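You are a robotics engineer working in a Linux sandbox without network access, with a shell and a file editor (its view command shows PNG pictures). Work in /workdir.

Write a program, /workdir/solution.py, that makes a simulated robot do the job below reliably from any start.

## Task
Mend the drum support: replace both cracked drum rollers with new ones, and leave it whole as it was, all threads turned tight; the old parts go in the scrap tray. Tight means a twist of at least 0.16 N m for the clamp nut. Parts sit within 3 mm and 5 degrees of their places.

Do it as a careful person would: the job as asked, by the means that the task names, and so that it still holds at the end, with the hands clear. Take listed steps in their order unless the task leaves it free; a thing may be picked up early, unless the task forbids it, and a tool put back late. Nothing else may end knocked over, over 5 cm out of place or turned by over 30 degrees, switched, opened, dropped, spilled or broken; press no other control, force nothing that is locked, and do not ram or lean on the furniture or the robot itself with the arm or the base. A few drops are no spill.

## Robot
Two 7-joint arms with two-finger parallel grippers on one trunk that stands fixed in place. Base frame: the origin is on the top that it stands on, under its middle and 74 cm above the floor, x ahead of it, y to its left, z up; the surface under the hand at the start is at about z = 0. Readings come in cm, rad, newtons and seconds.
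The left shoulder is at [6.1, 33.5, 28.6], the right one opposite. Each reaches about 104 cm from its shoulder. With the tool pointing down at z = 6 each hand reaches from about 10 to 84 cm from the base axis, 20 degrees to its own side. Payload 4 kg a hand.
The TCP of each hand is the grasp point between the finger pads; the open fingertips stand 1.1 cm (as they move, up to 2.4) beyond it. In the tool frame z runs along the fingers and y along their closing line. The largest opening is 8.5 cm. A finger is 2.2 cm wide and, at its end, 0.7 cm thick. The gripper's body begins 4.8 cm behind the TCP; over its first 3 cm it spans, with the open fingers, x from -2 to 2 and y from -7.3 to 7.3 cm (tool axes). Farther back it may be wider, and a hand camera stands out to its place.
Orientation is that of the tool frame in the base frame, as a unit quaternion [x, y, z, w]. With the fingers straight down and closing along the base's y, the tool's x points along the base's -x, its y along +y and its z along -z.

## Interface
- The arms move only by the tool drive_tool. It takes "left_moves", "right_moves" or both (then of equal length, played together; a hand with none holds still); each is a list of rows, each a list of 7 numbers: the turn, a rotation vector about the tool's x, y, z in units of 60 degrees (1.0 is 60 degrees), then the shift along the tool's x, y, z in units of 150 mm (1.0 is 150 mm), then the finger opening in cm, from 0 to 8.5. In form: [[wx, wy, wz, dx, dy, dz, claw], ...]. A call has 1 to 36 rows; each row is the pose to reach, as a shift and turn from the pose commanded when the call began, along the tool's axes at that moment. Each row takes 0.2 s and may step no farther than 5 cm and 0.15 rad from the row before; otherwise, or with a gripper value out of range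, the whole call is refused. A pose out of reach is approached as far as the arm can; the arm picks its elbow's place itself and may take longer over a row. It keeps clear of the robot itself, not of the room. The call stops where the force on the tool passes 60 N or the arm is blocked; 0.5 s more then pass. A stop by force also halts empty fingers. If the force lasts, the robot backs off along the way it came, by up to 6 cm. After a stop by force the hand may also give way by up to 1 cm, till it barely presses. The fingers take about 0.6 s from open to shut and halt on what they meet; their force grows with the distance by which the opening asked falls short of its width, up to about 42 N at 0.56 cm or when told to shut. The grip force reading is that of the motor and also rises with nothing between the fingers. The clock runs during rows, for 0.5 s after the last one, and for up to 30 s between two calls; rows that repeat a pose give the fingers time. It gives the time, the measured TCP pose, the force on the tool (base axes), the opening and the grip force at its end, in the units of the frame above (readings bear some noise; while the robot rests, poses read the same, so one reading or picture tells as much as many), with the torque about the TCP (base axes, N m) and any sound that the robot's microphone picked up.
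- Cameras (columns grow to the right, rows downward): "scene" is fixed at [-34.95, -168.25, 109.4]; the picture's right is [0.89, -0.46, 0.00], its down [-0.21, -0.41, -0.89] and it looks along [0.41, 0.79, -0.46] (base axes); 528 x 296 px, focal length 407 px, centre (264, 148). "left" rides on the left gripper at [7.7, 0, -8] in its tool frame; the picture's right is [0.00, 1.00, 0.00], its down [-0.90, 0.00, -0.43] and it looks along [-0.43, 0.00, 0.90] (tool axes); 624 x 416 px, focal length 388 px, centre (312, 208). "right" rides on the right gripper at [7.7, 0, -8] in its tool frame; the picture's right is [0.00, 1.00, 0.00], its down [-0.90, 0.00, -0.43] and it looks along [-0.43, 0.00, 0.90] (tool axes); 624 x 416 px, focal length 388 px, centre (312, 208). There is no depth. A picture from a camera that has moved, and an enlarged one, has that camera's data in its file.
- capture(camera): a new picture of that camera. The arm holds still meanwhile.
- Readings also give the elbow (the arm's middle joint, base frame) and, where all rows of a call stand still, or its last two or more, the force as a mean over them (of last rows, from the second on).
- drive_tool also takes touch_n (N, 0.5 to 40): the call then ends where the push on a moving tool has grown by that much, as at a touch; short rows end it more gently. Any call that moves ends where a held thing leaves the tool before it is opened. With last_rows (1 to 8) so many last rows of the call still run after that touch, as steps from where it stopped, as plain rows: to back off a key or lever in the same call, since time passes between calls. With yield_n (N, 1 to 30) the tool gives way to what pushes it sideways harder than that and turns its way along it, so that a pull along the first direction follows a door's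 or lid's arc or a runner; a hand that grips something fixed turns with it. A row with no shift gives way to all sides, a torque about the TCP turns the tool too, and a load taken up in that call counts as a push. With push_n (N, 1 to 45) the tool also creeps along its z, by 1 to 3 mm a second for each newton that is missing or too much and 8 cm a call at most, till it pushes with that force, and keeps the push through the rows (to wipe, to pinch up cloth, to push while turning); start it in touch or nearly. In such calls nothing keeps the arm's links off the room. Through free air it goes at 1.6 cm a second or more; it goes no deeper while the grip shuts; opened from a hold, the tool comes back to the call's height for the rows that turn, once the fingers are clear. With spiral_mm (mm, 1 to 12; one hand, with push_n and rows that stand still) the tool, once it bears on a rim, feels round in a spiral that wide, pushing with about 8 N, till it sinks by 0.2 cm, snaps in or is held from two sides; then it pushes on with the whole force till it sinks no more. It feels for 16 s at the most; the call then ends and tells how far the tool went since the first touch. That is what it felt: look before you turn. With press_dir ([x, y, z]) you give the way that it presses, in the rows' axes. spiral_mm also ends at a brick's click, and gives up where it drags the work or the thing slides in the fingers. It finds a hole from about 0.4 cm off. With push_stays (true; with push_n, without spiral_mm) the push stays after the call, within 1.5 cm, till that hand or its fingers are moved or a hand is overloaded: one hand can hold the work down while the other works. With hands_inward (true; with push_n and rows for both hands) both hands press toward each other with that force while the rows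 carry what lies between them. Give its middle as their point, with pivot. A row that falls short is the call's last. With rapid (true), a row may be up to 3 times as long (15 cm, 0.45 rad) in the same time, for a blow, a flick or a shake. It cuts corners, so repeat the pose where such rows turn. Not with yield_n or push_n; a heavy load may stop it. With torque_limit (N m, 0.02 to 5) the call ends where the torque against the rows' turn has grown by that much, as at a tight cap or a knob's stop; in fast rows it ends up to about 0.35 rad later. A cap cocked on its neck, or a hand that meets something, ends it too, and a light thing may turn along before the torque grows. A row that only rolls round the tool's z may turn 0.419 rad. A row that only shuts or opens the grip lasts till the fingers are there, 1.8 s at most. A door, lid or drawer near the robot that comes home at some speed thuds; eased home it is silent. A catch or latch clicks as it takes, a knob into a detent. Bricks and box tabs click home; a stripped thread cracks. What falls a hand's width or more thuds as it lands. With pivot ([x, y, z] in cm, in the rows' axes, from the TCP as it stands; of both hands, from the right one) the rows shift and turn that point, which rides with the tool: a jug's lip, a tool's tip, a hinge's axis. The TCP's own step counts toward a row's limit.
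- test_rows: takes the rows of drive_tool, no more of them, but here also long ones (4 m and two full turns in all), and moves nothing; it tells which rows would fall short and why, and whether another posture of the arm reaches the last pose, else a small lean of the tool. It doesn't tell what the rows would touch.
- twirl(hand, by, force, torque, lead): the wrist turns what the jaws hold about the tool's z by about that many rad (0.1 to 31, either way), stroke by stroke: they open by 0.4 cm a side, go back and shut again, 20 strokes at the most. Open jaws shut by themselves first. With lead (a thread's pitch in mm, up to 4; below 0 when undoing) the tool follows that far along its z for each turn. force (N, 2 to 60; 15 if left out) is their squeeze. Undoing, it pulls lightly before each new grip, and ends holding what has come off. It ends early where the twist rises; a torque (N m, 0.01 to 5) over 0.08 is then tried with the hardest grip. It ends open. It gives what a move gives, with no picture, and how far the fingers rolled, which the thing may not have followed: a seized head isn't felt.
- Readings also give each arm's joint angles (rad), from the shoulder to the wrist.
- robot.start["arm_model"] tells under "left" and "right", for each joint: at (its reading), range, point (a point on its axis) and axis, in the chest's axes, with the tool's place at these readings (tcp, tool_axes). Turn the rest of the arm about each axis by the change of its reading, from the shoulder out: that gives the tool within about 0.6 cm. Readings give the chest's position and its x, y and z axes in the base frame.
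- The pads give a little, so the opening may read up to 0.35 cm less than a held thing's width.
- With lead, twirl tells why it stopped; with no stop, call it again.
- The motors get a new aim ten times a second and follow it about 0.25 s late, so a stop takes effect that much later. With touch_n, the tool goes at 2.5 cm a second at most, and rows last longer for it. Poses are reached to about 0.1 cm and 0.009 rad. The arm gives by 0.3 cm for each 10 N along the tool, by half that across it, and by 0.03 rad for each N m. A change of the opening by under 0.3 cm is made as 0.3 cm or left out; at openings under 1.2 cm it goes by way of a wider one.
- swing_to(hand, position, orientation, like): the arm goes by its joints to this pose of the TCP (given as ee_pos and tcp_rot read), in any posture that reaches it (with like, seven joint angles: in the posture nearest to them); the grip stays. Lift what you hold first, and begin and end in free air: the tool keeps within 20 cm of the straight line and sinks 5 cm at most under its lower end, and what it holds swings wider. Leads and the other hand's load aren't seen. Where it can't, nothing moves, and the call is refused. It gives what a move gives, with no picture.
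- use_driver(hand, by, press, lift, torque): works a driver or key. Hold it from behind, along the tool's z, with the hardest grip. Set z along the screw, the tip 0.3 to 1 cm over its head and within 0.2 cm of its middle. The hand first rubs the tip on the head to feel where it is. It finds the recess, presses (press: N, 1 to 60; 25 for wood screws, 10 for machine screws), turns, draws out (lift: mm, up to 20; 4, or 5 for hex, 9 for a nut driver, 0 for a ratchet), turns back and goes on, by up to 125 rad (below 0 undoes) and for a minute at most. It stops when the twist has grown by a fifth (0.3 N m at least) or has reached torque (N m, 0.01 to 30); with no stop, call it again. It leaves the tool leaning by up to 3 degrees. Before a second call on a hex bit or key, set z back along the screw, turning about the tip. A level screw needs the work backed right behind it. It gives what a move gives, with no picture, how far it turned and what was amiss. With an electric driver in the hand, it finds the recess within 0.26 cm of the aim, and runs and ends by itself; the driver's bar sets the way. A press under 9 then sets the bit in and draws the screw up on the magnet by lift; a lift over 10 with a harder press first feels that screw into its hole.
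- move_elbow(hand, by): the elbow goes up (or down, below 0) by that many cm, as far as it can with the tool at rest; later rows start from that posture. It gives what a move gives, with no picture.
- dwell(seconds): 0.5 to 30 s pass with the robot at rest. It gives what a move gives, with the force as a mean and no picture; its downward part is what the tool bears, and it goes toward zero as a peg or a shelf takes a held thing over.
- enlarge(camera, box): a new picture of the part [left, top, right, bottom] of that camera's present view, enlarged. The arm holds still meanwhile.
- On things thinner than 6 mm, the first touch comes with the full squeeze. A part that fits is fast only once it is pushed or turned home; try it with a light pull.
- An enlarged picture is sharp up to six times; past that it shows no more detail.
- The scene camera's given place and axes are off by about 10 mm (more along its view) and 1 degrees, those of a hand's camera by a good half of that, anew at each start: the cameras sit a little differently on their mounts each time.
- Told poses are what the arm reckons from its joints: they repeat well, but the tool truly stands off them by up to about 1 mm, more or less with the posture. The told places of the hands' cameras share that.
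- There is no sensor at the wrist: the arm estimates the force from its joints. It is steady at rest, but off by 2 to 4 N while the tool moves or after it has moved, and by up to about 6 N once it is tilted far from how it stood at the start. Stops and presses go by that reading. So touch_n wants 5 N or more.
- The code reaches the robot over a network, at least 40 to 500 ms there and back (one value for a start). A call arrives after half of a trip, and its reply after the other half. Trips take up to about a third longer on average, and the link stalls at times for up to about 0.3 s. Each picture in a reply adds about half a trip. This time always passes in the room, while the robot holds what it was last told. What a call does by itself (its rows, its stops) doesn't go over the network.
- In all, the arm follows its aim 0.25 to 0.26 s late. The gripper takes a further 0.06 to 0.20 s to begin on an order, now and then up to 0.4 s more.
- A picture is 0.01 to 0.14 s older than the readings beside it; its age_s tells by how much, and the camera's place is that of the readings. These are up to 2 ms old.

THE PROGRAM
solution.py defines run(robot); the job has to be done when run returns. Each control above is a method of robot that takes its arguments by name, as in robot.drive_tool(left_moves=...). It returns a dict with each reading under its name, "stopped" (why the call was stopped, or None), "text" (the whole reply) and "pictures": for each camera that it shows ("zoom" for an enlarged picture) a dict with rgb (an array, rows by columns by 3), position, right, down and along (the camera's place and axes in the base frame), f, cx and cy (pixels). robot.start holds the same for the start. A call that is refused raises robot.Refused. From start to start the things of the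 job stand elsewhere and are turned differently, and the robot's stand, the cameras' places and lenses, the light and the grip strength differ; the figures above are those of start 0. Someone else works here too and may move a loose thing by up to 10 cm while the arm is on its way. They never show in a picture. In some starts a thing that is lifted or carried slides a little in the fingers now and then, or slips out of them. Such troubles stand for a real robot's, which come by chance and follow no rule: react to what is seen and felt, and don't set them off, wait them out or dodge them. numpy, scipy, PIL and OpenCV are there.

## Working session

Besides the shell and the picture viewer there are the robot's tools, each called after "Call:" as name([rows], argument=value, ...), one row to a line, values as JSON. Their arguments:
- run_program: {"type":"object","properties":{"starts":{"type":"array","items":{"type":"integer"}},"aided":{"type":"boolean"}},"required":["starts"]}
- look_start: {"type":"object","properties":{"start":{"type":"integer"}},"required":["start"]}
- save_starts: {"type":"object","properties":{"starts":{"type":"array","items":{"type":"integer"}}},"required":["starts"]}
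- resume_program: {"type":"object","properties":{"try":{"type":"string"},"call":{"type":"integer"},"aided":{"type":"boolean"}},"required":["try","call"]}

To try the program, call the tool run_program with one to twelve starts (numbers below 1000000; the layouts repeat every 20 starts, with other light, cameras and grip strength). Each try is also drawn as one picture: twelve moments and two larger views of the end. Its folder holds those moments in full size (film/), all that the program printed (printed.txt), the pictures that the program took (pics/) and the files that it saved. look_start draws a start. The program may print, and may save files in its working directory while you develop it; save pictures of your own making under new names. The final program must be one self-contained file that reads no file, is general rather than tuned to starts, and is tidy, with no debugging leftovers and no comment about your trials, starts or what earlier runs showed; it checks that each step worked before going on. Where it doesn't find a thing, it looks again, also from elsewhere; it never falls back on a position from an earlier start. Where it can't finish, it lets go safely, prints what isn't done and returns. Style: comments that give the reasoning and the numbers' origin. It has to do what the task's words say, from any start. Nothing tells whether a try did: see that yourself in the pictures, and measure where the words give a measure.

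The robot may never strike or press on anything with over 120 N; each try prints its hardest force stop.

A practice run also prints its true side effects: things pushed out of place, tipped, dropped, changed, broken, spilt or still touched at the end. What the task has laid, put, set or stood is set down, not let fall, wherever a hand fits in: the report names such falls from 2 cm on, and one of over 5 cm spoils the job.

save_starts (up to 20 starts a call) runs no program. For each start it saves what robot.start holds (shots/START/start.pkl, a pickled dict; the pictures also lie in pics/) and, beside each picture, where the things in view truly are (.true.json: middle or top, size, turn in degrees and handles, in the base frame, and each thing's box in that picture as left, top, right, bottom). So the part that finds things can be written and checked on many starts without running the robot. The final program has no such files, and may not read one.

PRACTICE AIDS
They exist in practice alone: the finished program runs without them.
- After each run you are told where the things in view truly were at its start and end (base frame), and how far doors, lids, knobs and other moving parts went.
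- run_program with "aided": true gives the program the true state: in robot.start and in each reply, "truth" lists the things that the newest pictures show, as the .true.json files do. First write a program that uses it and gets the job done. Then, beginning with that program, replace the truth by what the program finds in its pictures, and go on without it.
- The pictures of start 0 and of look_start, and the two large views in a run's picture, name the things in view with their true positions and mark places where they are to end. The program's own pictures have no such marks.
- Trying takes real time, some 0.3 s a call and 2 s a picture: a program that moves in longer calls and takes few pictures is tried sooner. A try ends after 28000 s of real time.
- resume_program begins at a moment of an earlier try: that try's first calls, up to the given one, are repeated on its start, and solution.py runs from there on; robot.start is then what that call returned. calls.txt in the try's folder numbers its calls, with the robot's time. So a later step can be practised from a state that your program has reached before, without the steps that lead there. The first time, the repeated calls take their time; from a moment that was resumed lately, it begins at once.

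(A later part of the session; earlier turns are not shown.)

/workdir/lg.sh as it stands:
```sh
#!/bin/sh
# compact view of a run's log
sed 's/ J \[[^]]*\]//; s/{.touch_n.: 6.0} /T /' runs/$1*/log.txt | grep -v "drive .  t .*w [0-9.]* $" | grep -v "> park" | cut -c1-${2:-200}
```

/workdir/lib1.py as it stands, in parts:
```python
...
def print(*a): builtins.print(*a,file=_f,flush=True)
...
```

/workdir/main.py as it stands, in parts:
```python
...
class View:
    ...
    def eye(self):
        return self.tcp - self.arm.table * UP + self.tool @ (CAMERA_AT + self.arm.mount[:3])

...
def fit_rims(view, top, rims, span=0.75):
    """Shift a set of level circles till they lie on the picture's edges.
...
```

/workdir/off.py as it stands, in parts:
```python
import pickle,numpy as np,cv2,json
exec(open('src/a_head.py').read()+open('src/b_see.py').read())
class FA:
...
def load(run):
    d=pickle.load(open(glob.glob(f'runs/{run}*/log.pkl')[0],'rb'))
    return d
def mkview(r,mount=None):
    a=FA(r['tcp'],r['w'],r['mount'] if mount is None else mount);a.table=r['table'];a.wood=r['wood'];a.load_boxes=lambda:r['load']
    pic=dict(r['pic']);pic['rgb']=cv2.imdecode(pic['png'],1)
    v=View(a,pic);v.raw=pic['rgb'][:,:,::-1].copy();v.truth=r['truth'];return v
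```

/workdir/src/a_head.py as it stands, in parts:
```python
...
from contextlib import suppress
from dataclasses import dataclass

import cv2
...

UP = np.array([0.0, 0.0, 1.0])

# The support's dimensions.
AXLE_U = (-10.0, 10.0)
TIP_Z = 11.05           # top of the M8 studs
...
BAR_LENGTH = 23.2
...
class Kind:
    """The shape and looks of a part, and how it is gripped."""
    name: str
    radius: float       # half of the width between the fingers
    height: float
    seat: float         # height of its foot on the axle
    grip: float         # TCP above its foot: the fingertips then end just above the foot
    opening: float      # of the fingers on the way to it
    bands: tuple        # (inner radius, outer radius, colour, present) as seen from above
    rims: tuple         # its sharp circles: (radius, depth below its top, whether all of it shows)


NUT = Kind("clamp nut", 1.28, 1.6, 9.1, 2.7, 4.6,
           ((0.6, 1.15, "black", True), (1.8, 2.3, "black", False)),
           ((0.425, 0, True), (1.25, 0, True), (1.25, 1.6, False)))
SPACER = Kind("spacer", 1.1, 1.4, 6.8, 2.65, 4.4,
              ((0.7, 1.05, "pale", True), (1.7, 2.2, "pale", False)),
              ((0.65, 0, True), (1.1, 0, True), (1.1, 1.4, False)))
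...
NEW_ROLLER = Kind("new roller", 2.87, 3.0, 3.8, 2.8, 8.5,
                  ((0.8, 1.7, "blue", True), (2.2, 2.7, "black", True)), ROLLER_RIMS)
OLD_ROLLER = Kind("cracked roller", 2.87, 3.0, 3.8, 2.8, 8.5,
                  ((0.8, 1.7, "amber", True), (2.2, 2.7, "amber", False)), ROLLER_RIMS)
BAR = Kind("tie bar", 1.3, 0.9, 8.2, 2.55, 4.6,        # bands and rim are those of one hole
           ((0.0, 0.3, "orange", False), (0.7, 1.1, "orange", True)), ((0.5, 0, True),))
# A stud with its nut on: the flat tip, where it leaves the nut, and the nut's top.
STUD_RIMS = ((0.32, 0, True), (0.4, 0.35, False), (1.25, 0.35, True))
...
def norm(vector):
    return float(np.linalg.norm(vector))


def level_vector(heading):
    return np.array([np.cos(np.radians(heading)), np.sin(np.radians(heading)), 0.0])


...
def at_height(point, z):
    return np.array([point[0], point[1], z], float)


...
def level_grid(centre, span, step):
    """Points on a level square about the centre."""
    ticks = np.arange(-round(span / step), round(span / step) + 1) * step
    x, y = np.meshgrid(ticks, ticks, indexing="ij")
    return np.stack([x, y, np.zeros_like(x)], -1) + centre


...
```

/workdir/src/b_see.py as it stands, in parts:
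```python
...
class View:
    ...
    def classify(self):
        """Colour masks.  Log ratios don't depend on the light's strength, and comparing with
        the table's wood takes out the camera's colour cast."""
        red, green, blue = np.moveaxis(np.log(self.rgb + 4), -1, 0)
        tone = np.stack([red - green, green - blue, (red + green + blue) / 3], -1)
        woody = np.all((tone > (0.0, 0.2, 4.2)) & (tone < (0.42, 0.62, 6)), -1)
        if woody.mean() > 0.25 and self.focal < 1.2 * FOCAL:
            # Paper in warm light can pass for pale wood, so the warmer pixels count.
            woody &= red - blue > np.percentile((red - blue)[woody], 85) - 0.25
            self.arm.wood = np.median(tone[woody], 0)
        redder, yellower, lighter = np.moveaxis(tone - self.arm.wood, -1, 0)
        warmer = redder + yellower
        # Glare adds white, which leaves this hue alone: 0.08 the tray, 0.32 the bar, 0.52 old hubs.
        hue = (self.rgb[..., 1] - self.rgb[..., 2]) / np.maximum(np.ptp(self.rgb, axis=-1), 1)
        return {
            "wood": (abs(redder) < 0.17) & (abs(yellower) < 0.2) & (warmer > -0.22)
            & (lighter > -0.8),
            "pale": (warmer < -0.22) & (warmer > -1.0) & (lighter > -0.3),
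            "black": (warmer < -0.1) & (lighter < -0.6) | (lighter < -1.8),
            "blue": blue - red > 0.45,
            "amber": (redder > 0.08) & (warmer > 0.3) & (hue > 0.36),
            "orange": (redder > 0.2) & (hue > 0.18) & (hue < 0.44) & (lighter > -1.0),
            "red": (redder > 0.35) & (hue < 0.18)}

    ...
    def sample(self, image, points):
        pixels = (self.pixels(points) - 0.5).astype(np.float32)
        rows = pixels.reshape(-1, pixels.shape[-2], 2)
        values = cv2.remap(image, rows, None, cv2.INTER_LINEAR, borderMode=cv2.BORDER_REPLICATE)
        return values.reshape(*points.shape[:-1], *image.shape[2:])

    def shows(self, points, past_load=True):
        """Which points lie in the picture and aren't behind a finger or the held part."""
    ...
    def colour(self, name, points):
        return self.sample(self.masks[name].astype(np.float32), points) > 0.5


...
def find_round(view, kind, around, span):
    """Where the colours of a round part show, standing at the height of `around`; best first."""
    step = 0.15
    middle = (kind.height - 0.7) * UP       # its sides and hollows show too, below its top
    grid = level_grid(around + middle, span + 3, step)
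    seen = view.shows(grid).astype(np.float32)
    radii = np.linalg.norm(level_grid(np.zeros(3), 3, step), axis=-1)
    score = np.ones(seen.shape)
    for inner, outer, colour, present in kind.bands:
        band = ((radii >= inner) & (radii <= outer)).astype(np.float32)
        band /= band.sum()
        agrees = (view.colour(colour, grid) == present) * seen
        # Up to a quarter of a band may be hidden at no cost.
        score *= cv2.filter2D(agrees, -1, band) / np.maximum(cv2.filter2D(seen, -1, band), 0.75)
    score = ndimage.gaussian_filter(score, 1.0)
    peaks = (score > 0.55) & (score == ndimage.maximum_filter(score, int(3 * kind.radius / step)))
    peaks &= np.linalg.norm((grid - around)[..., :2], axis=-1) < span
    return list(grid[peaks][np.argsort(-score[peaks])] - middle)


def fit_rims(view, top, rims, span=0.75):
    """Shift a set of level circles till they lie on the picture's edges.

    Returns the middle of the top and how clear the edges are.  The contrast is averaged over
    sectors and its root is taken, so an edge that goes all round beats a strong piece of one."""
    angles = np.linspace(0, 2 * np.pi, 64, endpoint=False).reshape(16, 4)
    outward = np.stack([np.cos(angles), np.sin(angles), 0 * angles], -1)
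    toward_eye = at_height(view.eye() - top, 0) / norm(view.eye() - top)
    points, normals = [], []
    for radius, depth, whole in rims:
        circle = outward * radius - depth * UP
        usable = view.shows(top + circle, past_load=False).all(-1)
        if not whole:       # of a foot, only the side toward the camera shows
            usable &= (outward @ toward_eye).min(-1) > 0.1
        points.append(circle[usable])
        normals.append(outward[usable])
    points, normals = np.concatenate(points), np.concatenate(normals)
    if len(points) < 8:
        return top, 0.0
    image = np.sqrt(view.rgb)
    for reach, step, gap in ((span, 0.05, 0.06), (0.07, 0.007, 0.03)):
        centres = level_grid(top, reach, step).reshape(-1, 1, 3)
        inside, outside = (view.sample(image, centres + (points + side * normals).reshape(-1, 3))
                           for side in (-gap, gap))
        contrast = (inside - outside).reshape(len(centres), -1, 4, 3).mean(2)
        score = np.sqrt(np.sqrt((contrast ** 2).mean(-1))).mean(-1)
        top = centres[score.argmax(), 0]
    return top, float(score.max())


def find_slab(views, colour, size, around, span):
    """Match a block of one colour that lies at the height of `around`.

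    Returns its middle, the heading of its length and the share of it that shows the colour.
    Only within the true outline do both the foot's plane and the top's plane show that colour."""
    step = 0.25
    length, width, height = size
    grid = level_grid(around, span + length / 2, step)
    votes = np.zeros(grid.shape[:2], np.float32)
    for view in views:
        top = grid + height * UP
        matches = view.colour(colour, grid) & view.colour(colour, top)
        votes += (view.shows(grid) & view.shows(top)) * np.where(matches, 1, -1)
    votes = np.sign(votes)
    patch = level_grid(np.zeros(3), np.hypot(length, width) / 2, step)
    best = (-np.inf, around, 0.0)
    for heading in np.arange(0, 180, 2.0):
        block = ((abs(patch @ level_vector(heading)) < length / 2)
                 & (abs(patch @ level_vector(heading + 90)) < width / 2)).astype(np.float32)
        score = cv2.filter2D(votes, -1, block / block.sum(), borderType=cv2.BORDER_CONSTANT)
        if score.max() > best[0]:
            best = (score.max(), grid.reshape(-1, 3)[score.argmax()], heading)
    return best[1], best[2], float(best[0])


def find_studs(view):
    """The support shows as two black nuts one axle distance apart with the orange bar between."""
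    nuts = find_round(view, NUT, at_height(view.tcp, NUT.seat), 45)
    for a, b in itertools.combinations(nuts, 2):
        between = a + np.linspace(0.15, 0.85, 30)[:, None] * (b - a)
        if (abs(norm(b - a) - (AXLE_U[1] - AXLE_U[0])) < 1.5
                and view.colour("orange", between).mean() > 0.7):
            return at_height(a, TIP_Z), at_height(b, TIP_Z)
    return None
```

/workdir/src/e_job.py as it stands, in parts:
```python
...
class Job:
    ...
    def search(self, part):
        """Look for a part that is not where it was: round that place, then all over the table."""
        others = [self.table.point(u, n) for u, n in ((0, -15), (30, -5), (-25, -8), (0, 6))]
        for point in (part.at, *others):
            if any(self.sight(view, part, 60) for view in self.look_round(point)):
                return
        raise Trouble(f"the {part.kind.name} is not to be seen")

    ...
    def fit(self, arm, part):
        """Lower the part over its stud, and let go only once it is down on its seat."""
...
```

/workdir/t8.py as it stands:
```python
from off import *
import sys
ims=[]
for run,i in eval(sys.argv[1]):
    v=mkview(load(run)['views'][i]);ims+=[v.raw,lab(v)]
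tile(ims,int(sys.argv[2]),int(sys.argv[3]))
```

```bash
cd /workdir && ./lg.sh 012_start23 200 | sed -n '/> bring  tie bar/,$p' | head -32; echo; grep -B5 -A3 "RAISED Slipped" runs/012_start24/log.txt | head -9 | sed 's/ J \[[^]]*\]//' | cut -c1-330; echo;  ./lg.sh 012_start31 170 | sed -n '/> bring  tie bar.*fit/,/> fit/p'
```

```text
> bring  tie barNone@[54.99, -5.04, 8.2] aside
 > pick  tie barNone@[54.99, -5.04, 8.2] aside
  = plan_pick  tie barNone@[54.99, -5.04, 8.2] aside -> (right,[54.96, -8.0, 10.75],-269.94,0)
  #124 drive r T t 660.2 p [54.89, -8.07, 10.84] F [-0.2, 0.8, 0.9] w 4.59 
  #126 drive r  t 662.9 p [54.95, -8.09, 14.53] F [-1.1, 1.5, 0.8] w 0.0 ['stopped in row 5 (right hand): the held thing left the tool; the commanded pose is now the measured one']
 < pick RAISED Slipped('the tie bar slipped out of the fingers')
 > search  tie barNone@[54.95, -8.09, 14.48]
  #131 V38
   = find_slab (V38) orange [54.95, -8.09, 0.0] -> ([56.7, -4.09, 0.0],90.00,1.00)
   = fit_rims V38 [56.7, -14.09, 0.9] -> ([56.7, -14.88, 0.9],0.17)
   = fit_rims V38 [56.7, 5.91, 0.9] -> ([57.34, 5.65, 0.9],0.16)
  = sight  V38 tie barNone@[56.7, -4.09, 0.0] 60 -> True
 > pick  tie barNone@[56.7, -4.09, 0.0] aside
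  = plan_pick  tie barNone@[56.7, -4.09, 0.0] aside -> (right,[56.7, -7.09, 2.55],-270.00,0)
  #134 V39 tie bar[55.0, -4.9, 8.6]t0
   = find_slab (V39) orange [56.7, -4.09, 0.0] -> ([49.45, -2.84, 0.0],88.00,0.99)
   = fit_rims V39 [49.1, -12.83, 0.9] -> ([48.41, -13.58, 0.9],0.16)
   = fit_rims V39 [49.8, 7.15, 0.9] -> ([50.19, 7.08, 0.9],0.17)
  = sight  V39 tie barNone@[49.45, -2.84, 0.0] 13 -> True
  = plan_pick  tie barNone@[49.45, -2.84, 0.0] aside -> (right,[49.35, -5.84, 2.55],-272.00,0)
  #136 V40
   = find_slab (V40) orange [49.45, -2.84, 0.0] -> ([53.45, -14.84, 0.0],86.00,0.68)
   = fit_rims V40 [52.75, -24.82, 0.9] -> ([52.75, -24.82, 0.9],0.00)
   = fit_rims V40 [54.15, -4.86, 0.9] -> ([54.37, -4.98, 0.9],0.21)
  = sight  V40 tie barNone@[53.56, -14.9, 0.0] 13 -> True
  = plan_pick  tie barNone@[53.56, -14.9, 0.0] aside -> (right,[53.32, -17.89, 2.55],-274.66,0)
  #138 V41 spacer[55.0, -15.0, 7.5]t0 cracked roller[55.0, -15.0, 5.3]t0
   = find_slab (V41) orange [53.56, -14.9, 0.0] -> ([51.06, -5.65, 0.0],92.00,0.84)
   = fit_rims V41 [51.41, -15.64, 0.9] -> ([51.55, -14.82, 0.9],0.83)
   = fit_rims V41 [50.71, 4.35, 0.9] -> ([49.89, 3.98, 0.9],0.25)
  = sight  V41 tie barNone@[51.06, -5.65, 0.0] 13 -> True
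  = plan_pick  tie barNone@[51.06, -5.65, 0.0] aside -> (right,[51.17, -8.64, 2.55],-268.00,0)

  #159 drive r  t 764.5 p [60.23, -10.17, 15.21] F [-0.6, 0.1, 0.6] w 8.5 
  #160 drive r  t 766.0 p [60.0, -9.96, 14.96] F [-0.1, -0.3, 0.9] w 8.5 
  #161 drive r {'touch_n': 6.0} t 771.7 p [59.93, -9.9, 6.57] F [0.0, -0.5, 1.4] w 8.5 
  #162 drive r  t 773.3 p [59.93, -9.94, 6.57] F [0.0, -0.6, 1.4] w 5.77 
  #163 drive r  t 774.8 p [59.89, -9.97, 10.48] F [-0.8, -1.3, 0.2] w 0.82 ['stopped in row 5 (right hand): the held thing left the tool; the commanded pose is now the measured one']
 < pick RAISED Slipped('the cracked roller slipped out of the fingers')
 #164 drive r  t 776.0 p [59.9, -9.92, 10.51] F [0.3, -0.4, -0.5] w 8.5 
 > search  cracked roller0@[59.89, -9.97, 10.42]
  #165 drive r  t 777.6 p [59.87, -9.97, 15.09] F [0.1, -1.0, -1.7] w 8.5 

> bring  tie barNone@[40.58, -0.33, 0.0] fit
 > pick  tie barNone@[40.58, -0.33, 0.0] fit
  = plan_pick  tie barNone@[40.58, -0.33, 0.0] fit -> (right,[40.57, 2.67, 2.55],-89.84,0)
  #277 V62 tie bar[40.6, -0.3, 0.5]t0
   = find_slab (V62) orange [40.58, -0.33, 0.0] -> ([40.58, -0.33, 0.0],90.00,0.56)
  = sight  V62 tie barNone@[40.58, -0.33, 0.0] 13 -> False
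  > search  tie barNone@[40.58, -0.33, 0.0]
   #279 V63
    = find_slab (V63) orange [40.58, -0.33, 0.0] -> ([40.58, -0.33, 0.0],92.00,0.84)
    = fit_rims V63 [40.93, -10.32, 0.9] -> ([40.7, -10.25, 0.9],1.04)
    = fit_rims V63 [40.23, 9.67, 0.9] -> ([40.58, 9.7, 0.9],1.02)
   = sight  V63 tie barNone@[40.64, -0.28, 0.0] 60 -> True
   #281 drive r T t 1104.5 p [40.6, 2.78, 4.59] F [1.5, 0.0, 0.3] w 4.61 
   #282 V64 tie bar[40.6, -0.3, 0.5]t0
  = lies_ready  right tie barNone@[40.64, -0.28, 0.0] [40.62, 2.72, 2.55] -> True
  #283 drive r T t 1107.1 p [40.59, 2.74, 2.5] F [0.8, -0.2, -0.3] w 4.61 
 > fit  right tie barNone@[40.64, -0.28, 0.0]
```

```bash
cd /workdir && ./lg.sh 012_start38 150 | sed -n '/> bring  new roller1.*fit/,/> bring  spacer1/p' | grep -v "drive\|fit_rims"
```

```text
> bring  new roller1@[66.5, 33.71, 0.0] fit
 > pick  new roller1@[66.5, 33.71, 0.0] fit
  = plan_pick  new roller1@[66.5, 33.71, 0.0] fit -> (left,[66.5, 33.71, 2.8],45.20,0)
  #216 V46 roller[66.6, 34.0, 1.5]t0
  = sight  V46 new roller1@[66.6, 34.0, 0.0] 13 -> True
   #219 V47
  = lies_ready  left new roller1@[66.6, 34.0, 0.0] [66.6, 34.0, 2.8] -> False
  = plan_pick  new roller1@[66.6, 34.0, 0.0] fit -> (left,[66.6, 34.0, 2.8],45.47,0)
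  #222 V48
  = sight  V48 new roller1@[66.6, 34.0, 0.0] 13 -> False
  > search  new roller1@[66.6, 34.0, 0.0]
   #224 V49
   = sight  V49 new roller1@[66.6, 34.0, 0.0] 60 -> False
   #226 V50
   = sight  V50 new roller1@[57.99, 30.0, 0.0] 60 -> True
  = plan_pick  new roller1@[57.99, 30.0, 0.0] fit -> (left,[57.99, 30.0, 2.8],41.14,0)
  #228 V51 roller[58.0, 29.9, 1.5]t0
  = sight  V51 new roller1@[58.0, 29.96, 0.0] 13 -> True
   #231 V52 roller[58.0, 29.9, 1.5]t0
  = lies_ready  left new roller1@[58.0, 29.96, 0.0] [58.0, 29.96, 2.8] -> True
 > fit  left new roller1@[58.0, 29.96, 0.0]
   #237 V53 roller[60.0, 5.0, 13.7]t0
  = hole_in_hand  left -> [0.03, -0.0, 0.25]
> bring  spacer0@[43.61, -32.02, 0.0] fit
 > pick  spacer0@[43.61, -32.02, 0.0] fit
  = plan_pick  spacer0@[43.61, -32.02, 0.0] fit -> (right,[43.61, -32.02, 2.65],-22.74,0)
  #245 V54 spacer[43.6, -32.0, 0.7]t0
  = sight  V54 spacer0@[43.61, -32.0, 0.0] 13 -> True
   #248 V55 spacer[43.6, -32.0, 0.7]t0
  = lies_ready  right spacer0@[43.61, -32.0, 0.0] [43.61, -32.0, 2.65] -> False
  = plan_pick  spacer0@[43.61, -32.0, 0.0] fit -> (right,[43.61, -32.0, 2.65],-22.71,0)
  #251 V56 spacer[43.6, -32.0, 0.7]t0
  = sight  V56 spacer0@[43.6, -32.01, 0.0] 13 -> True
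   #254 V57 spacer[43.6, -32.0, 0.7]t0
  = lies_ready  right spacer0@[43.6, -32.01, 0.0] [43.6, -32.01, 2.65] -> False
  = plan_pick  spacer0@[43.6, -32.01, 0.0] fit -> (right,[43.6, -32.01, 2.65],-22.73,0)
  #257 V58 spacer[43.6, -32.0, 0.7]t0
  = sight  V58 spacer0@[43.57, -32.03, 0.0] 13 -> True
   #260 V59 spacer[43.6, -32.0, 0.7]t0
  = lies_ready  right spacer0@[43.57, -32.03, 0.0] [43.57, -32.03, 2.65] -> False
  = plan_pick  spacer0@[43.57, -32.03, 0.0] fit -> (right,[43.57, -32.03, 2.65],-22.76,0)
  #263 V60 spacer[43.6, -32.0, 0.7]t0
  = sight  V60 spacer0@[43.58, -32.03, 0.0] 13 -> True
 > fit  right spacer0@[43.58, -32.03, 0.0]
   #269 V61 roller[60.0, -14.9, 5.3]t0 spacer[59.9, -15.1, 13.1]t0
  = hole_in_hand  right -> [-0.09, 0.05, -1.18]
> bring  spacer1@[41.12, 20.97, 0.0] fit
```

```bash
cd /workdir && python t8.py "[('012_start31',62),('012_start31',64),('012_start38',48),('012_start38',52),('012_start38',54),('012_start38',55)]" 4 400
```

```text
(no output)
```

View /workdir/v/a.png

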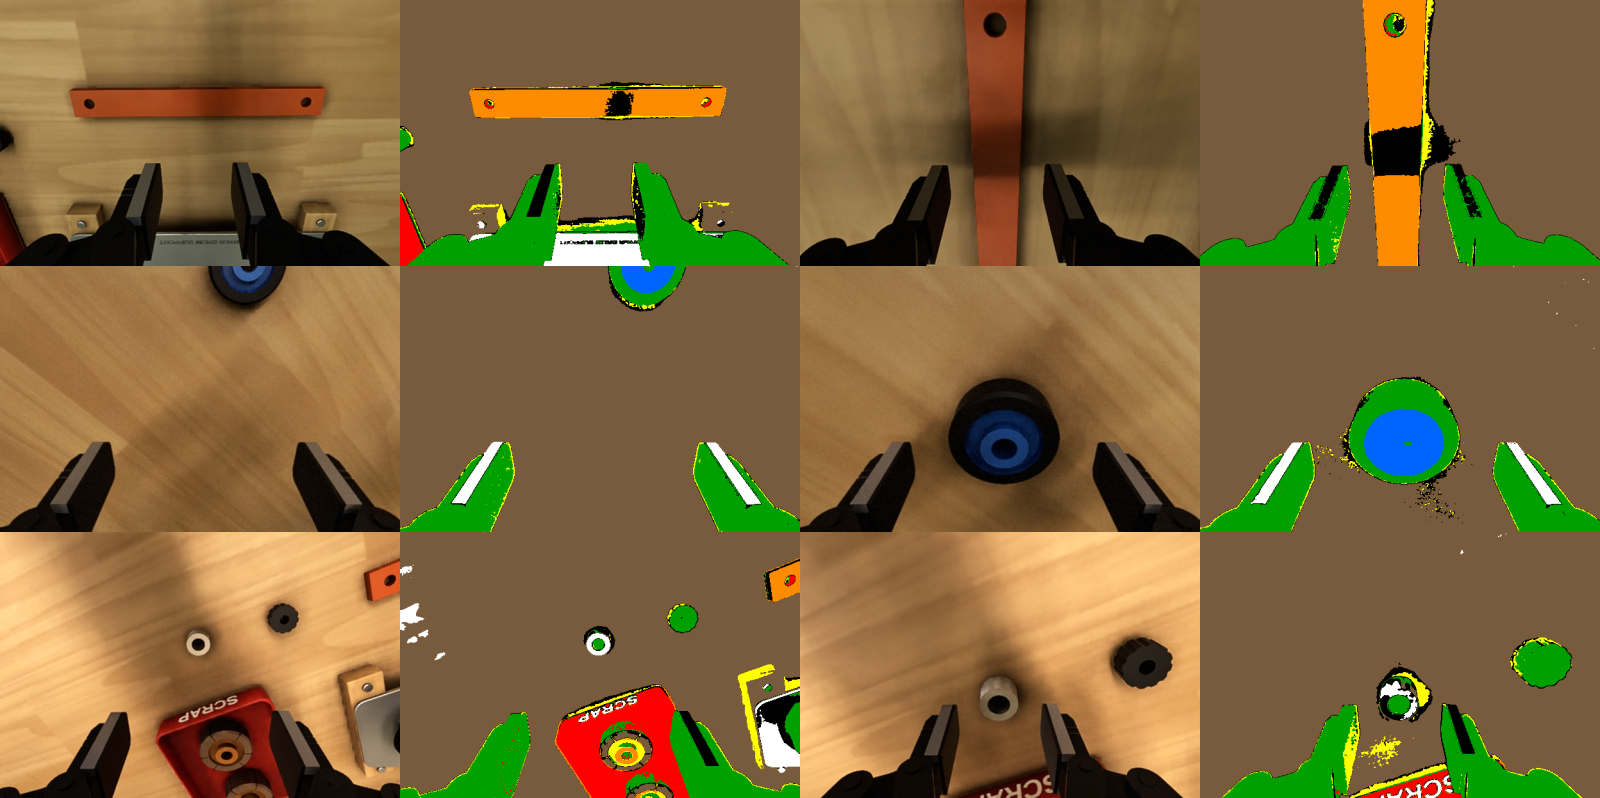

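```bash
cd /workdir && cat > t9.py <<'E'
from off import *
import re,sys
K={'clamp nut':NUT,'spacer':SPACER,'new roller':NEW_ROLLER,'tie bar':BAR,'cracked roller':OLD_ROLLER}
R={}
for f in sorted(glob.glob(f'runs/{sys.argv[1]}*/log.txt')):
    L=open(f).read().split('\n');V=None
    for i,l in enumerate(L):
        m=re.search(r'lies_ready  \w+ ([a-z ]+?)(\d|None)@(\[.*?\]) (\[.*?\]) -> (\w+)',l)
        if not m: continue
        V=V or load(f.split('/')[1])['views']
        idx=[re.search(r' V(\d+)',x) for x in L[:i] if re.search(r'#\d+ V\d+',x)][-1]
        v=mkview(V[int(idx.group(1))]);k=K[m.group(1)];at=np.array(eval(m.group(3)))
        if k is BAR: at=at+10*v.tool[:,0]*(1,1,0)
        top=at+k.height*UP;t,c=fit_rims(v,top,k.rims)
        off=[fit_rims(v,top+d*v.tool[:,0],k.rims)[1] for d in ((-2,-3) if k is BAR else (k.radius+1,))]
        R.setdefault(k.name,[]).append((c,norm(t-top),max(off)))
        if m.group(5)=='False': print(f,k.name,round(c,2),np.round(t-top,2))
for k,x in R.items(): print(k,len(x),np.round(np.min(x,0),2),np.round(np.max(x,0),2))
E
python t9.py 012
cat > t10.py <<'E'
from off import *
import re,sys
# in-hand state from truth at every view with a load
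for f in sorted(glob.glob(f'runs/{sys.argv[1]}*/log.pkl')):
    o=[]
    for i,r in enumerate(pickle.load(open(f,'rb'))['views']):
        if not len(r['load']) or not r['truth']: continue
        v=mkview(r);lo,hi=r['load'][0];c=(lo+hi)/2
        P=[(v.tool.T@(np.array(t['centre'])-v.tcp+v.arm.table*UP)-c,t) for t in r['truth'] if 'centre' in t]
        d,t=min(P,key=lambda p:norm(p[0]))
        if abs(d[0])>.25 or abs(d[2])>.15 or t.get('tilt',0)>1: o.append(f"V{i} {t['name'][-7:]} x{d[0]:.2f} z{d[2]:.2f} t{t.get('tilt')}")
    print(f.split('/')[1],' | '.join(o))
E
python t10.py '01[012]'
```

```text
runs/012_start21/log.txt tie bar 0.27 [0.06 0.37 0.  ]
runs/012_start38/log.txt new roller 0.24 [0.51 0.48 0.  ]
runs/012_start38/log.txt spacer 1.32 [-0.05 -0.01  0.  ]
runs/012_start38/log.txt spacer 1.31 [-0.04  0.02  0.  ]
runs/012_start38/log.txt spacer 1.3 [-0.01  0.02  0.  ]
new roller 22 [0.24 0.   0.26] [1.4  0.71 0.52]
spacer 22 [1.2  0.02 0.53] [1.56 0.15 0.67]
tie bar 11 [0.27 0.03 0.28] [1.85 0.37 0.49]
clamp nut 20 [0.82 0.   0.46] [1.11 0.21 0.54]
010_start0 
011_start10 V56 amp nut x0.02 z-0.37 t0
011_start12 
011_start13 
011_start2 
011_start7 
011_start8 V53 amp nut x-0.06 z-0.31 t0
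012_start21 
012_start23 
012_start24 
012_start25 
012_start26 V50  spacer x0.27 z0.01 t0
012_start29 
012_start31 
012_start34 
012_start35 
012_start36 
012_start37 
012_start38 
```

```bash
cd /workdir && sed 's/ J \[[^]]*\]//' runs/011_start8/log.txt | sed -n '/> bring  clamp nut0.*fit/,/> tighten/p' | cut -c1-170 | tail -19;  sed 's/ J \[[^]]*\]//' runs/011_start10/log.txt | sed -n '/> bring  clamp nut1.*fit/,/> tighten/p' | cut -c1-170 | tail -17 | head -12
```

```text
  #265 drive r  t 1053.1 p [39.08, -14.95, 15.15] F [-0.5, 0.8, 0.2] w 4.64 
  #266 V52 nut[39.0, -14.9, 0.8]t0
   = fit_rims V52 [39.05, -14.74, 1.6] -> ([39.0, -14.76, 1.6],1.01)
  = sight  V52 clamp nut0@[39.0, -14.76, 0.0] 13 -> True
  #267 drive r  t 1055.2 p [39.04, -14.79, 15.14] F [0.0, 0.1, -0.1] w 4.64 
  #268 drive r {'touch_n': 6.0} t 1063.1 p [38.98, -14.74, 2.81] F [-0.2, 0.0, 1.2] w 4.64 
  #269 drive r  t 1064.6 p [38.97, -14.74, 2.81] F [-0.1, -0.1, 1.5] w 2.4 
  #270 drive r  t 1067.9 p [39.05, -14.8, 15.15] F [0.4, -0.4, -1.2] w 2.4 
 > fit  right clamp nut0@[39.0, -14.76, 0.0]
  #271 drive r  t 1069.6 p [55.04, -4.91, 15.0] F [-0.5, -1.1, -0.9] w 2.4 
   #272 V53 roller[55.0, -5.0, 5.3]t0 spacer[55.0, -5.0, 7.5]t0 nut[55.1, -5.0, 13.3]t0
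   = fit_rims V53 [55.04, -4.93, 13.79] 1.00 -> ([55.33, -5.01, 13.79],1.09)
  = hole_in_hand  right -> [0.29, -0.1, -1.16]
  #273 drive r  t 1070.9 p [54.8, -4.84, 15.07] F [0.2, -0.9, -0.7] w 2.4 
  #274 drive r {'touch_n': 6.0} t 1072.9 p [54.8, -4.84, 13.69] F [-0.7, 0.3, 1.7] w 2.4 ['TOUCH']
  #275 drive r {'touch_n': 6.0} t 1074.2 p [54.86, -4.81, 13.66] F [0.2, 0.4, 0.6] w 2.4 ['TOUCH']
  #276 drive r {'push_n': 10, 'spiral_mm': 4} t 1092.5 p [54.88, -4.96, 12.39] F [4.4, 12.3, 8.0] w 2.4 ['the right tool went since the first touch: [-0.01, -0.01, -0.07]
  #277 drive r  t 1094.3 p [54.75, -5.66, 11.94] F [1.2, 4.7, 1.9] w 3.8 
  > tighten  right clamp nut0@[55.03, -4.98, 9.1]
   = fit_rims V55 [11.36, 11.44, 1.6] -> ([11.32, 11.32, 1.6],1.05)
  = sight  V55 clamp nut1@[11.32, 11.32, 0.0] 13 -> True
  #287 drive r  t 1244.0 p [11.26, 11.28, 14.87] F [0.6, -0.8, 1.0] w 4.64 
  #288 drive r {'touch_n': 6.0} t 1251.8 p [11.23, 11.19, 2.49] F [0.6, 0.7, 0.6] w 4.64 
  #289 drive r  t 1253.0 p [11.26, 11.24, 2.54] F [0.6, 0.1, 0.1] w 2.4 
  #290 drive r  t 1256.2 p [11.31, 11.22, 15.11] F [-1.1, -0.4, -0.5] w 2.4 
 > fit  right clamp nut1@[11.32, 11.32, 0.0]
  #291 drive r  t 1257.7 p [28.31, 14.14, 15.07] F [-0.9, -0.6, -0.3] w 2.4 
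   #292 V56 roller[28.3, 14.2, 5.3]t0 nut[28.4, 14.1, 13.7]t0
   = fit_rims V56 [28.39, 14.18, 14.13] 1.00 -> ([28.63, 14.27, 14.13],1.04)
  = hole_in_hand  right -> [0.32, 0.13, -0.89]
  #293 drive r  t 1258.7 p [28.04, 13.98, 15.1] F [-0.2, -0.1, 0.6] w 2.4 
```

```bash
cd /workdir && cat > t11.py <<'E'
from off import *
import re,sys
R={}
for f in sorted(glob.glob(f'runs/{sys.argv[1]}*/log.pkl'))[::2]+['runs/011_start8/log.pkl']:
    for i,r in enumerate(pickle.load(open(f,'rb'))['views']):
        if not len(r['load']) or not r['truth'] or r['pic']['f']<400: continue
        v=mkview(r);lo,hi=r['load'][0];c=(lo+hi)/2;h=hi[2]-lo[2]
        k=[k for k in(NUT,SPACER,NEW_ROLLER,BAR) if abs(k.height-h)<.01][0]
        if k is BAR: continue
        top=v.tcp-v.arm.table*UP+v.tool@c+h/2*UP
        ray=top-v.eye();ray/=ray[2]
        top,_=fit_rims(v,top,k.rims,1.0)
        dz=np.arange(-.9,.91,.1);s=[fit_rims(v,top+d*ray,k.rims,.1)[1] for d in dz]
        R.setdefault(k.name,[]).append(round(float(dz[np.argmax(s)]),1))
for k,x in R.items(): print(k,x)
E
python t11.py '01[012]'
```

```text
new roller [-0.3, 0.3, -0.1, -0.0, -0.1, -0.0, -0.0, -0.0, -0.0, -0.0, -0.1, -0.0, -0.1, -0.1, -0.1, -0.1, -0.0, -0.1, -0.0, -0.0]
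spacer [-0.2, 0.2, -0.1, -0.0, 0.1, -0.1, -0.0, -0.0, -0.0, -0.0, -0.0, -0.0, -0.0, -0.0, -0.1, -0.1, -0.1, -0.0, -0.0, -0.0]
clamp nut [-0.0, 0.4, 0.2, 0.3, 0.3, 0.3, 0.2, 0.3, 0.3, 0.3, 0.2, 0.2, 0.1, 0.2, 0.2, 0.2, 0.3, 0.3]
```

```bash
cd /workdir && cp -r src src_012 && python - <<'E'
def edit(p):
    global s,path
    path=p;s=open(p).read()
def save(): open(path,'w').write(s)
def rep(a,b,new):
    global s
    i=s.index(a);j=s.index(b,i) if b else len(s);s=s[:i]+new+s[j:]
def sub(a,new):
    global s
    assert s.count(a)==1,(a,s.count(a));s=s.replace(a,new)

edit('src/a_head.py')
sub('from dataclasses import dataclass\n','from dataclasses import dataclass, replace\n')
sub('''    bands: tuple        # (inner''','''    side: str           # the colour of its side
    bands: tuple        # (inner''')
rep('NUT = Kind(','# A stud with its nut on','''NUT = Kind("clamp nut", 1.28, 1.6, 9.1, 2.7, 4.6, "black",
           ((0.6, 1.15, "black", True), (1.8, 2.3, "black", False)),
           ((0.425, 0, True), (1.25, 0, True), (1.25, 1.6, False)))
SPACER = Kind("spacer", 1.1, 1.4, 6.8, 2.65, 4.4, "pale",
              ((0.7, 1.05, "pale", True), (1.7, 2.2, "pale", False)),
              ((0.65, 0, True), (1.1, 0, True), (1.1, 1.4, False)))
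ROLLER_RIMS = ((0.66, 0, True), (1.2, 0, True), (1.95, 0.3, True))
NEW_ROLLER = Kind("new roller", 2.87, 3.0, 3.8, 2.8, 8.5, "black",
                  ((0.8, 1.7, "blue", True), (2.2, 2.7, "black", True)), ROLLER_RIMS)
OLD_ROLLER = Kind("cracked roller", 2.87, 3.0, 3.8, 2.8, 8.5, "brown",
                  ((0.8, 1.7, "amber", True), (2.2, 2.7, "amber", False)), ROLLER_RIMS)
BAR = Kind("tie bar", 1.3, 0.9, 8.2, 2.55, 4.6, "orange", (), ((0.5, 0, True),))
''')
save()

edit('src/b_see.py')
sub(''' & (hue < 0.44) & (lighter > -1.0),''',''' & (hue < 0.44) & (lighter > -1.8),''')
sub('''            "blue": blue''','''            "brown": (warmer > -0.15) & (lighter < -0.5),
            "blue": blue''')
rep('    grid = level_grid(around + middle, span + 3, step)','    score = np.ones','''    margin = kind.bands[-1][1] + step
    grid = level_grid(around + middle, span + margin, step)
    seen = view.shows(grid).astype(np.float32)
    radii = np.linalg.norm(level_grid(np.zeros(3), margin, step), axis=-1)
''')
rep('def fit_rims(','def find_slab','''def edge_clarity(view, centres, points, across):
    """How clear an edge the picture has at these points about each of the centres.

    The contrast is averaged over runs of four points and its root is taken, so an edge that
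    goes all round beats a strong piece of one.  Wood grain scores 0.3, a part 0.8 or more."""
    image = np.sqrt(view.rgb)
    inside, outside = (view.sample(image, centres[:, None] + (points + side * across).reshape(-1, 3))
                       for side in (-1, 1))
    contrast = (inside - outside).reshape(len(centres), -1, 4, 3).mean(2)
    return np.sqrt(np.sqrt((contrast ** 2).mean(-1))).mean(-1)


def fit_rims(view, top, rims, span=0.75):
    """Shift a set of level circles till they lie on the picture's edges.
    Returns the middle of the top and how clear the edges are."""
    outward = CIRCLE.reshape(-1, 4, 3)
    toward_eye = at_height(view.eye() - top, 0) / norm(view.eye() - top)
    points, normals = [], []
    for radius, depth, whole in rims:
        circle = outward * radius - depth * UP
        usable = view.shows(top + circle, past_load=False).all(-1)
        if not whole:       # of a foot, only the side toward the camera shows
            usable &= (outward @ toward_eye).min(-1) > 0.1
        points.append(circle[usable])
        normals.append(outward[usable])
    points, normals = np.concatenate(points), np.concatenate(normals)
    if len(points) < 8:
        return top, 0.0
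    for reach, step, gap in ((span, 0.05, 0.06), (0.07, 0.007, 0.03)):
        centres = level_grid(top, reach, step).reshape(-1, 3)
        score = edge_clarity(view, centres, points, gap * normals)
        top = centres[score.argmax()]
    return top, float(score.max())


def fit_outline(views, kind, middle):
    """Match a round part's outline in several views, standing or lying on its side.
    Returns how clear the outline is, the part's middle, and the tilt and heading of its axis."""
    def outline(view, axis):
        # In each direction the outline is the nearest of the lines that touch the cylinder.
        ways = Rotation.align_vectors([view.eye() - middle], [UP])[0].apply(CIRCLE)
        along = np.minimum(abs(ways @ axis), 1)
        touching = kind.radius * np.sqrt(1 - along ** 2) + kind.height / 2 * along
        extent = touching / np.maximum(ways @ ways.T, 1e-3)
        return ways * extent.min(1)[:, None], ways[extent.argmin(1)] * 0.08 * kind.radius

    centres = middle + 0.12 * np.array(list(itertools.product(range(-4, 5), repeat=3)))
    fits = []
    for tilt, heading in [(0, 0), *((90, heading) for heading in range(0, 180, 10))]:
        axis = level_vector(heading) if tilt else UP
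        score = np.mean([edge_clarity(view, centres, *outline(view, axis)) for view in views], 0)
        fits.append((float(score.max()), centres[score.argmax()], tilt, heading))
    return max(fits, key=lambda fit: fit[0])


''')
rep('def find_studs(view)',None,'''def find_marks(view, kind, around, span):
    """Points on the rays to what may be a round part's middle, or to the ends of the bar."""
    if kind is not BAR:
        tipped = replace(kind, bands=((0, 0.45 * kind.radius, kind.side, True),
                                      (1.45 * kind.radius, 1.8 * kind.radius, kind.side, False)))
        flat = find_round(view, kind, around, span)
        others = [a for a in find_round(view, tipped, around, span)
                  if all(norm(a - b) > kind.radius for b in flat)]
        return [at + (kind.height - 0.7) * UP for at in flat + others]
    grid = level_grid(around, span + BAR_LENGTH / 2, 0.2)
    labels, _ = ndimage.label(view.colour(kind.side, grid) & view.shows(grid))
    marks = []
    for label in np.flatnonzero(np.bincount(labels.ravel())[1:] > 300) + 1:     # a fifth of the bar
        points = grid[labels == label]
        along = points @ np.linalg.eigh(np.cov(points.T))[1][:, -1]
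        marks += [points[along < along.min() + 0.8].mean(0), points[along > along.max() - 0.8].mean(0)]
    return marks


def find_strays(views, kind, around, span):
    """Where the rays of several views cross, at any height; the best supported first.
    Returns pairs: the part's middle and, for the bar, the vector from end to end."""
    rays = np.array([(view.eye(), mark) for view in views
                     for mark in find_marks(view, kind, around, span)]).reshape(-1, 2, 3)
    eyes, slopes = rays[:, 0], rays[:, 1] - rays[:, 0]
    crossings = []
    for z in np.arange(0.25, TIP_Z + 2, 0.25):
        points = eyes + slopes * ((z - eyes[:, 2]) / slopes[:, 2])[:, None]
        near = np.exp(-((points[:, None] - points) ** 2).sum(-1) / 0.8 ** 2)
        crossings += zip(near.sum(1), near @ points / near.sum(1)[:, None])
    places = []
    for votes, point in sorted(crossings, key=lambda crossing: -crossing[0]):
        if votes > 1.6 and all(norm((point - place)[:2]) > 2 for place in places):
            places.append(point)
    if kind is not BAR:
        return [(place, None) for place in places]
    return [((a + b) / 2, b - a) for a, b in itertools.combinations(places, 2)
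            if abs(norm(b - a) - BAR_LENGTH) < 1.5]


'''+s[s.index('def find_studs(view)'):])
save()
edit('src/a_head.py')
sub('''UP = np.array([0.0, 0.0, 1.0])
''','''UP = np.array([0.0, 0.0, 1.0])
CIRCLE = np.array([(np.cos(a), np.sin(a), 0.0) for a in np.arange(64) * np.pi / 32])
''')
save()
E
cat > t12.py <<'E'
from off import *
import sys,time
def go(run,idx,kind,around,span=30):
    V=load(run)['views'];vs=[mkview(V[i]) for i in idx];t=time.time()
    r=find_strays(vs,kind,np.array(around,float),span)
    print(run,kind.name,len(r),round(time.time()-t,1))
    for m,d in r[:5]:
        if kind is BAR: print('  ',m.round(2),d.round(2));continue
        use=[v for v in vs if v.shows(m[None])[0]]
        f=fit_outline(use,kind,m);print('  ',m.round(2),len(use),round(f[0],2),f[1].round(2),f[2:],round(time.time()-t,1))
    return vs
if __name__=='__main__':
    go('011_start7',range(46,52),NEW_ROLLER,(30.7,4,3))
    go('011_start7',range(46,52),NUT,(30.7,4,3))
    go('011_start7',range(46,52),SPACER,(30.7,4,3))
    go('011_start7',range(46,52),BAR,(30.7,4,3))
    go('011_start7',range(46,52),OLD_ROLLER,(30.7,4,3))
    print([(t['name'],t['centre'],t.get('tilt'),t.get('yaw')) for i in (47,48) for t in load('011_start7')['views'][i]['truth'] if 'centre' in t])
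E
grep -A40 "> search" runs/012_start24/log.txt | grep -o "#[0-9]* V[0-9]*" | head -7 | tr '\n' ' '; python t12.py
```

```text
#167 V38 #169 V39 #171 V40 #173 V41 #175 V42 #177 V43 #180 V44 011_start7 new roller 15 2.0
   [13.16 15.98  1.5 ] 5 1.89 [13.16 15.98  1.02] (90, 140) 2.7
   [37.75 -9.48  1.  ] 4 0.74 [38.23 -9.12  0.88] (90, 30) 3.2
   [ 4.56 21.41  0.5 ] 4 0.83 [ 4.56 21.89  0.86] (90, 60) 3.7
   [23.12 12.03  2.5 ] 5 1.3 [23.6  12.51  2.02] (90, 110) 4.4
   [ 6.25 20.29  2.75] 4 0.69 [ 5.77 20.77  3.23] (90, 50) 4.9
011_start7 clamp nut 38 1.7
   [25.39 13.23  3.25] 6 1.13 [25.39 13.23  3.49] (0, 0) 2.5
   [22.76 11.74  2.75] 5 1.22 [22.4  11.5   2.51] (90, 30) 3.1
   [37.7  -9.58  1.  ] 4 1.41 [37.82 -9.7   0.52] (90, 100) 3.7
   [51.39 19.3   6.5 ] 4 1.16 [51.87 19.06  6.5 ] (90, 130) 4.3
   [ 5.33 20.9   1.5 ] 4 1.4 [ 4.85 21.14  1.02] (90, 20) 4.8
011_start7 spacer 27 1.5
   [40.57  0.57  2.  ] 6 0.85 [40.09  1.05  2.  ] (0, 0) 2.3
   [ 42.32 -16.42   1.25] 4 1.13 [ 42.44 -15.94   0.77] (90, 30) 2.8
   [42.92  1.51  2.25] 4 0.62 [42.44  1.87  2.61] (90, 50) 3.3
   [50.98 16.05  0.5 ] 4 0.79 [51.22 16.41  0.98] (90, 130) 3.8
   [28.77 20.03 11.75] 5 0.69 [28.65 19.55 11.27] (90, 0) 4.5
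011_start7 tie bar 2 0.5
   [20.72 -1.76  0.63] [-15.83  15.99   0.25]
   [21.03 -0.79  2.75] [ 16.45 -14.04   4.  ]
011_start7 cracked roller 15 2.0
   [26.93 14.55  2.5 ] 6 0.9 [26.45 14.19  2.02] (90, 50) 2.8
   [38.57  2.74  2.  ] 6 0.96 [38.09  2.5   1.52] (90, 50) 3.5
   [58.42 -3.44  3.25] 4 1.28 [58.9  -3.56  3.73] (0, 0) 4.1
   [52.83 -9.38  2.75] 3 1.36 [53.07 -9.5   3.23] (90, 150) 4.5
   [46.45 -7.29  2.  ] 3 1.15 [46.93 -7.77  2.48] (90, 30) 4.9
[('tie bar', [20.8, -1.8, 0.5], 0, -45.0), ('thrust washer', [28.3, 21.2, 3.7], 0, -45.0), ('drum roller', [24.1, 12.4, 2.9], 90, -146.0), ('axle spacer', [14.9, 25.5, 0.7], 0, 109.0), ('thrust washer', [42.4, 7.0, 3.7], 0, -41.0), ('drum roller', [13.3, 15.8, 1.5], 0, 99.0), ('axle spacer', [42.4, -16.4, 0.7], 0, -34.0), ('clamp nut', [4.8, 21.1, 0.8], 0, -11.0), ('clamp nut', [37.8, -9.6, 0.8], 0, 104.0), ('cracked drum roller', [58.8, -3.4, 1.9], 0, -173.0), ('cracked drum roller', [52.9, -9.3, 1.9], 0, -156.0), ('scrap tray', [56.0, -6.3, 1.5], 0, -45.0), ('leaflet', [44.2, 37.3, 13.3], 0, -48.0), ('tie bar', [20.8, -1.8, 0.5], 0, -45.0), ('thrust washer', [28.3, 21.2, 3.7], 0, -45.0), ('drum roller', [24.1, 12.4, 2.9], 90, -146.0), ('axle spacer', [14.9, 25.5, 0.7], 0, 109.0), ('thrust washer', [42.4, 7.0, 3.7], 0, -41.0), ('drum roller', [13.3, 15.8, 1.5], 0, 99.0), ('clamp nut', [4.8, 21.1, 0.8], 0, -11.0), ('clamp nut', [37.8, -9.6, 0.8], 0, 104.0), ('cracked drum roller', [58.8, -3.4, 1.9], 0, -173.0), ('cracked drum roller', [52.9, -9.3, 1.9], 0, -156.0), ('scrap tray', [56.0, -6.3, 1.5], 0, -45.0), ('leaflet', [44.2, 37.3, 13.3], 0, -48.0)]
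```

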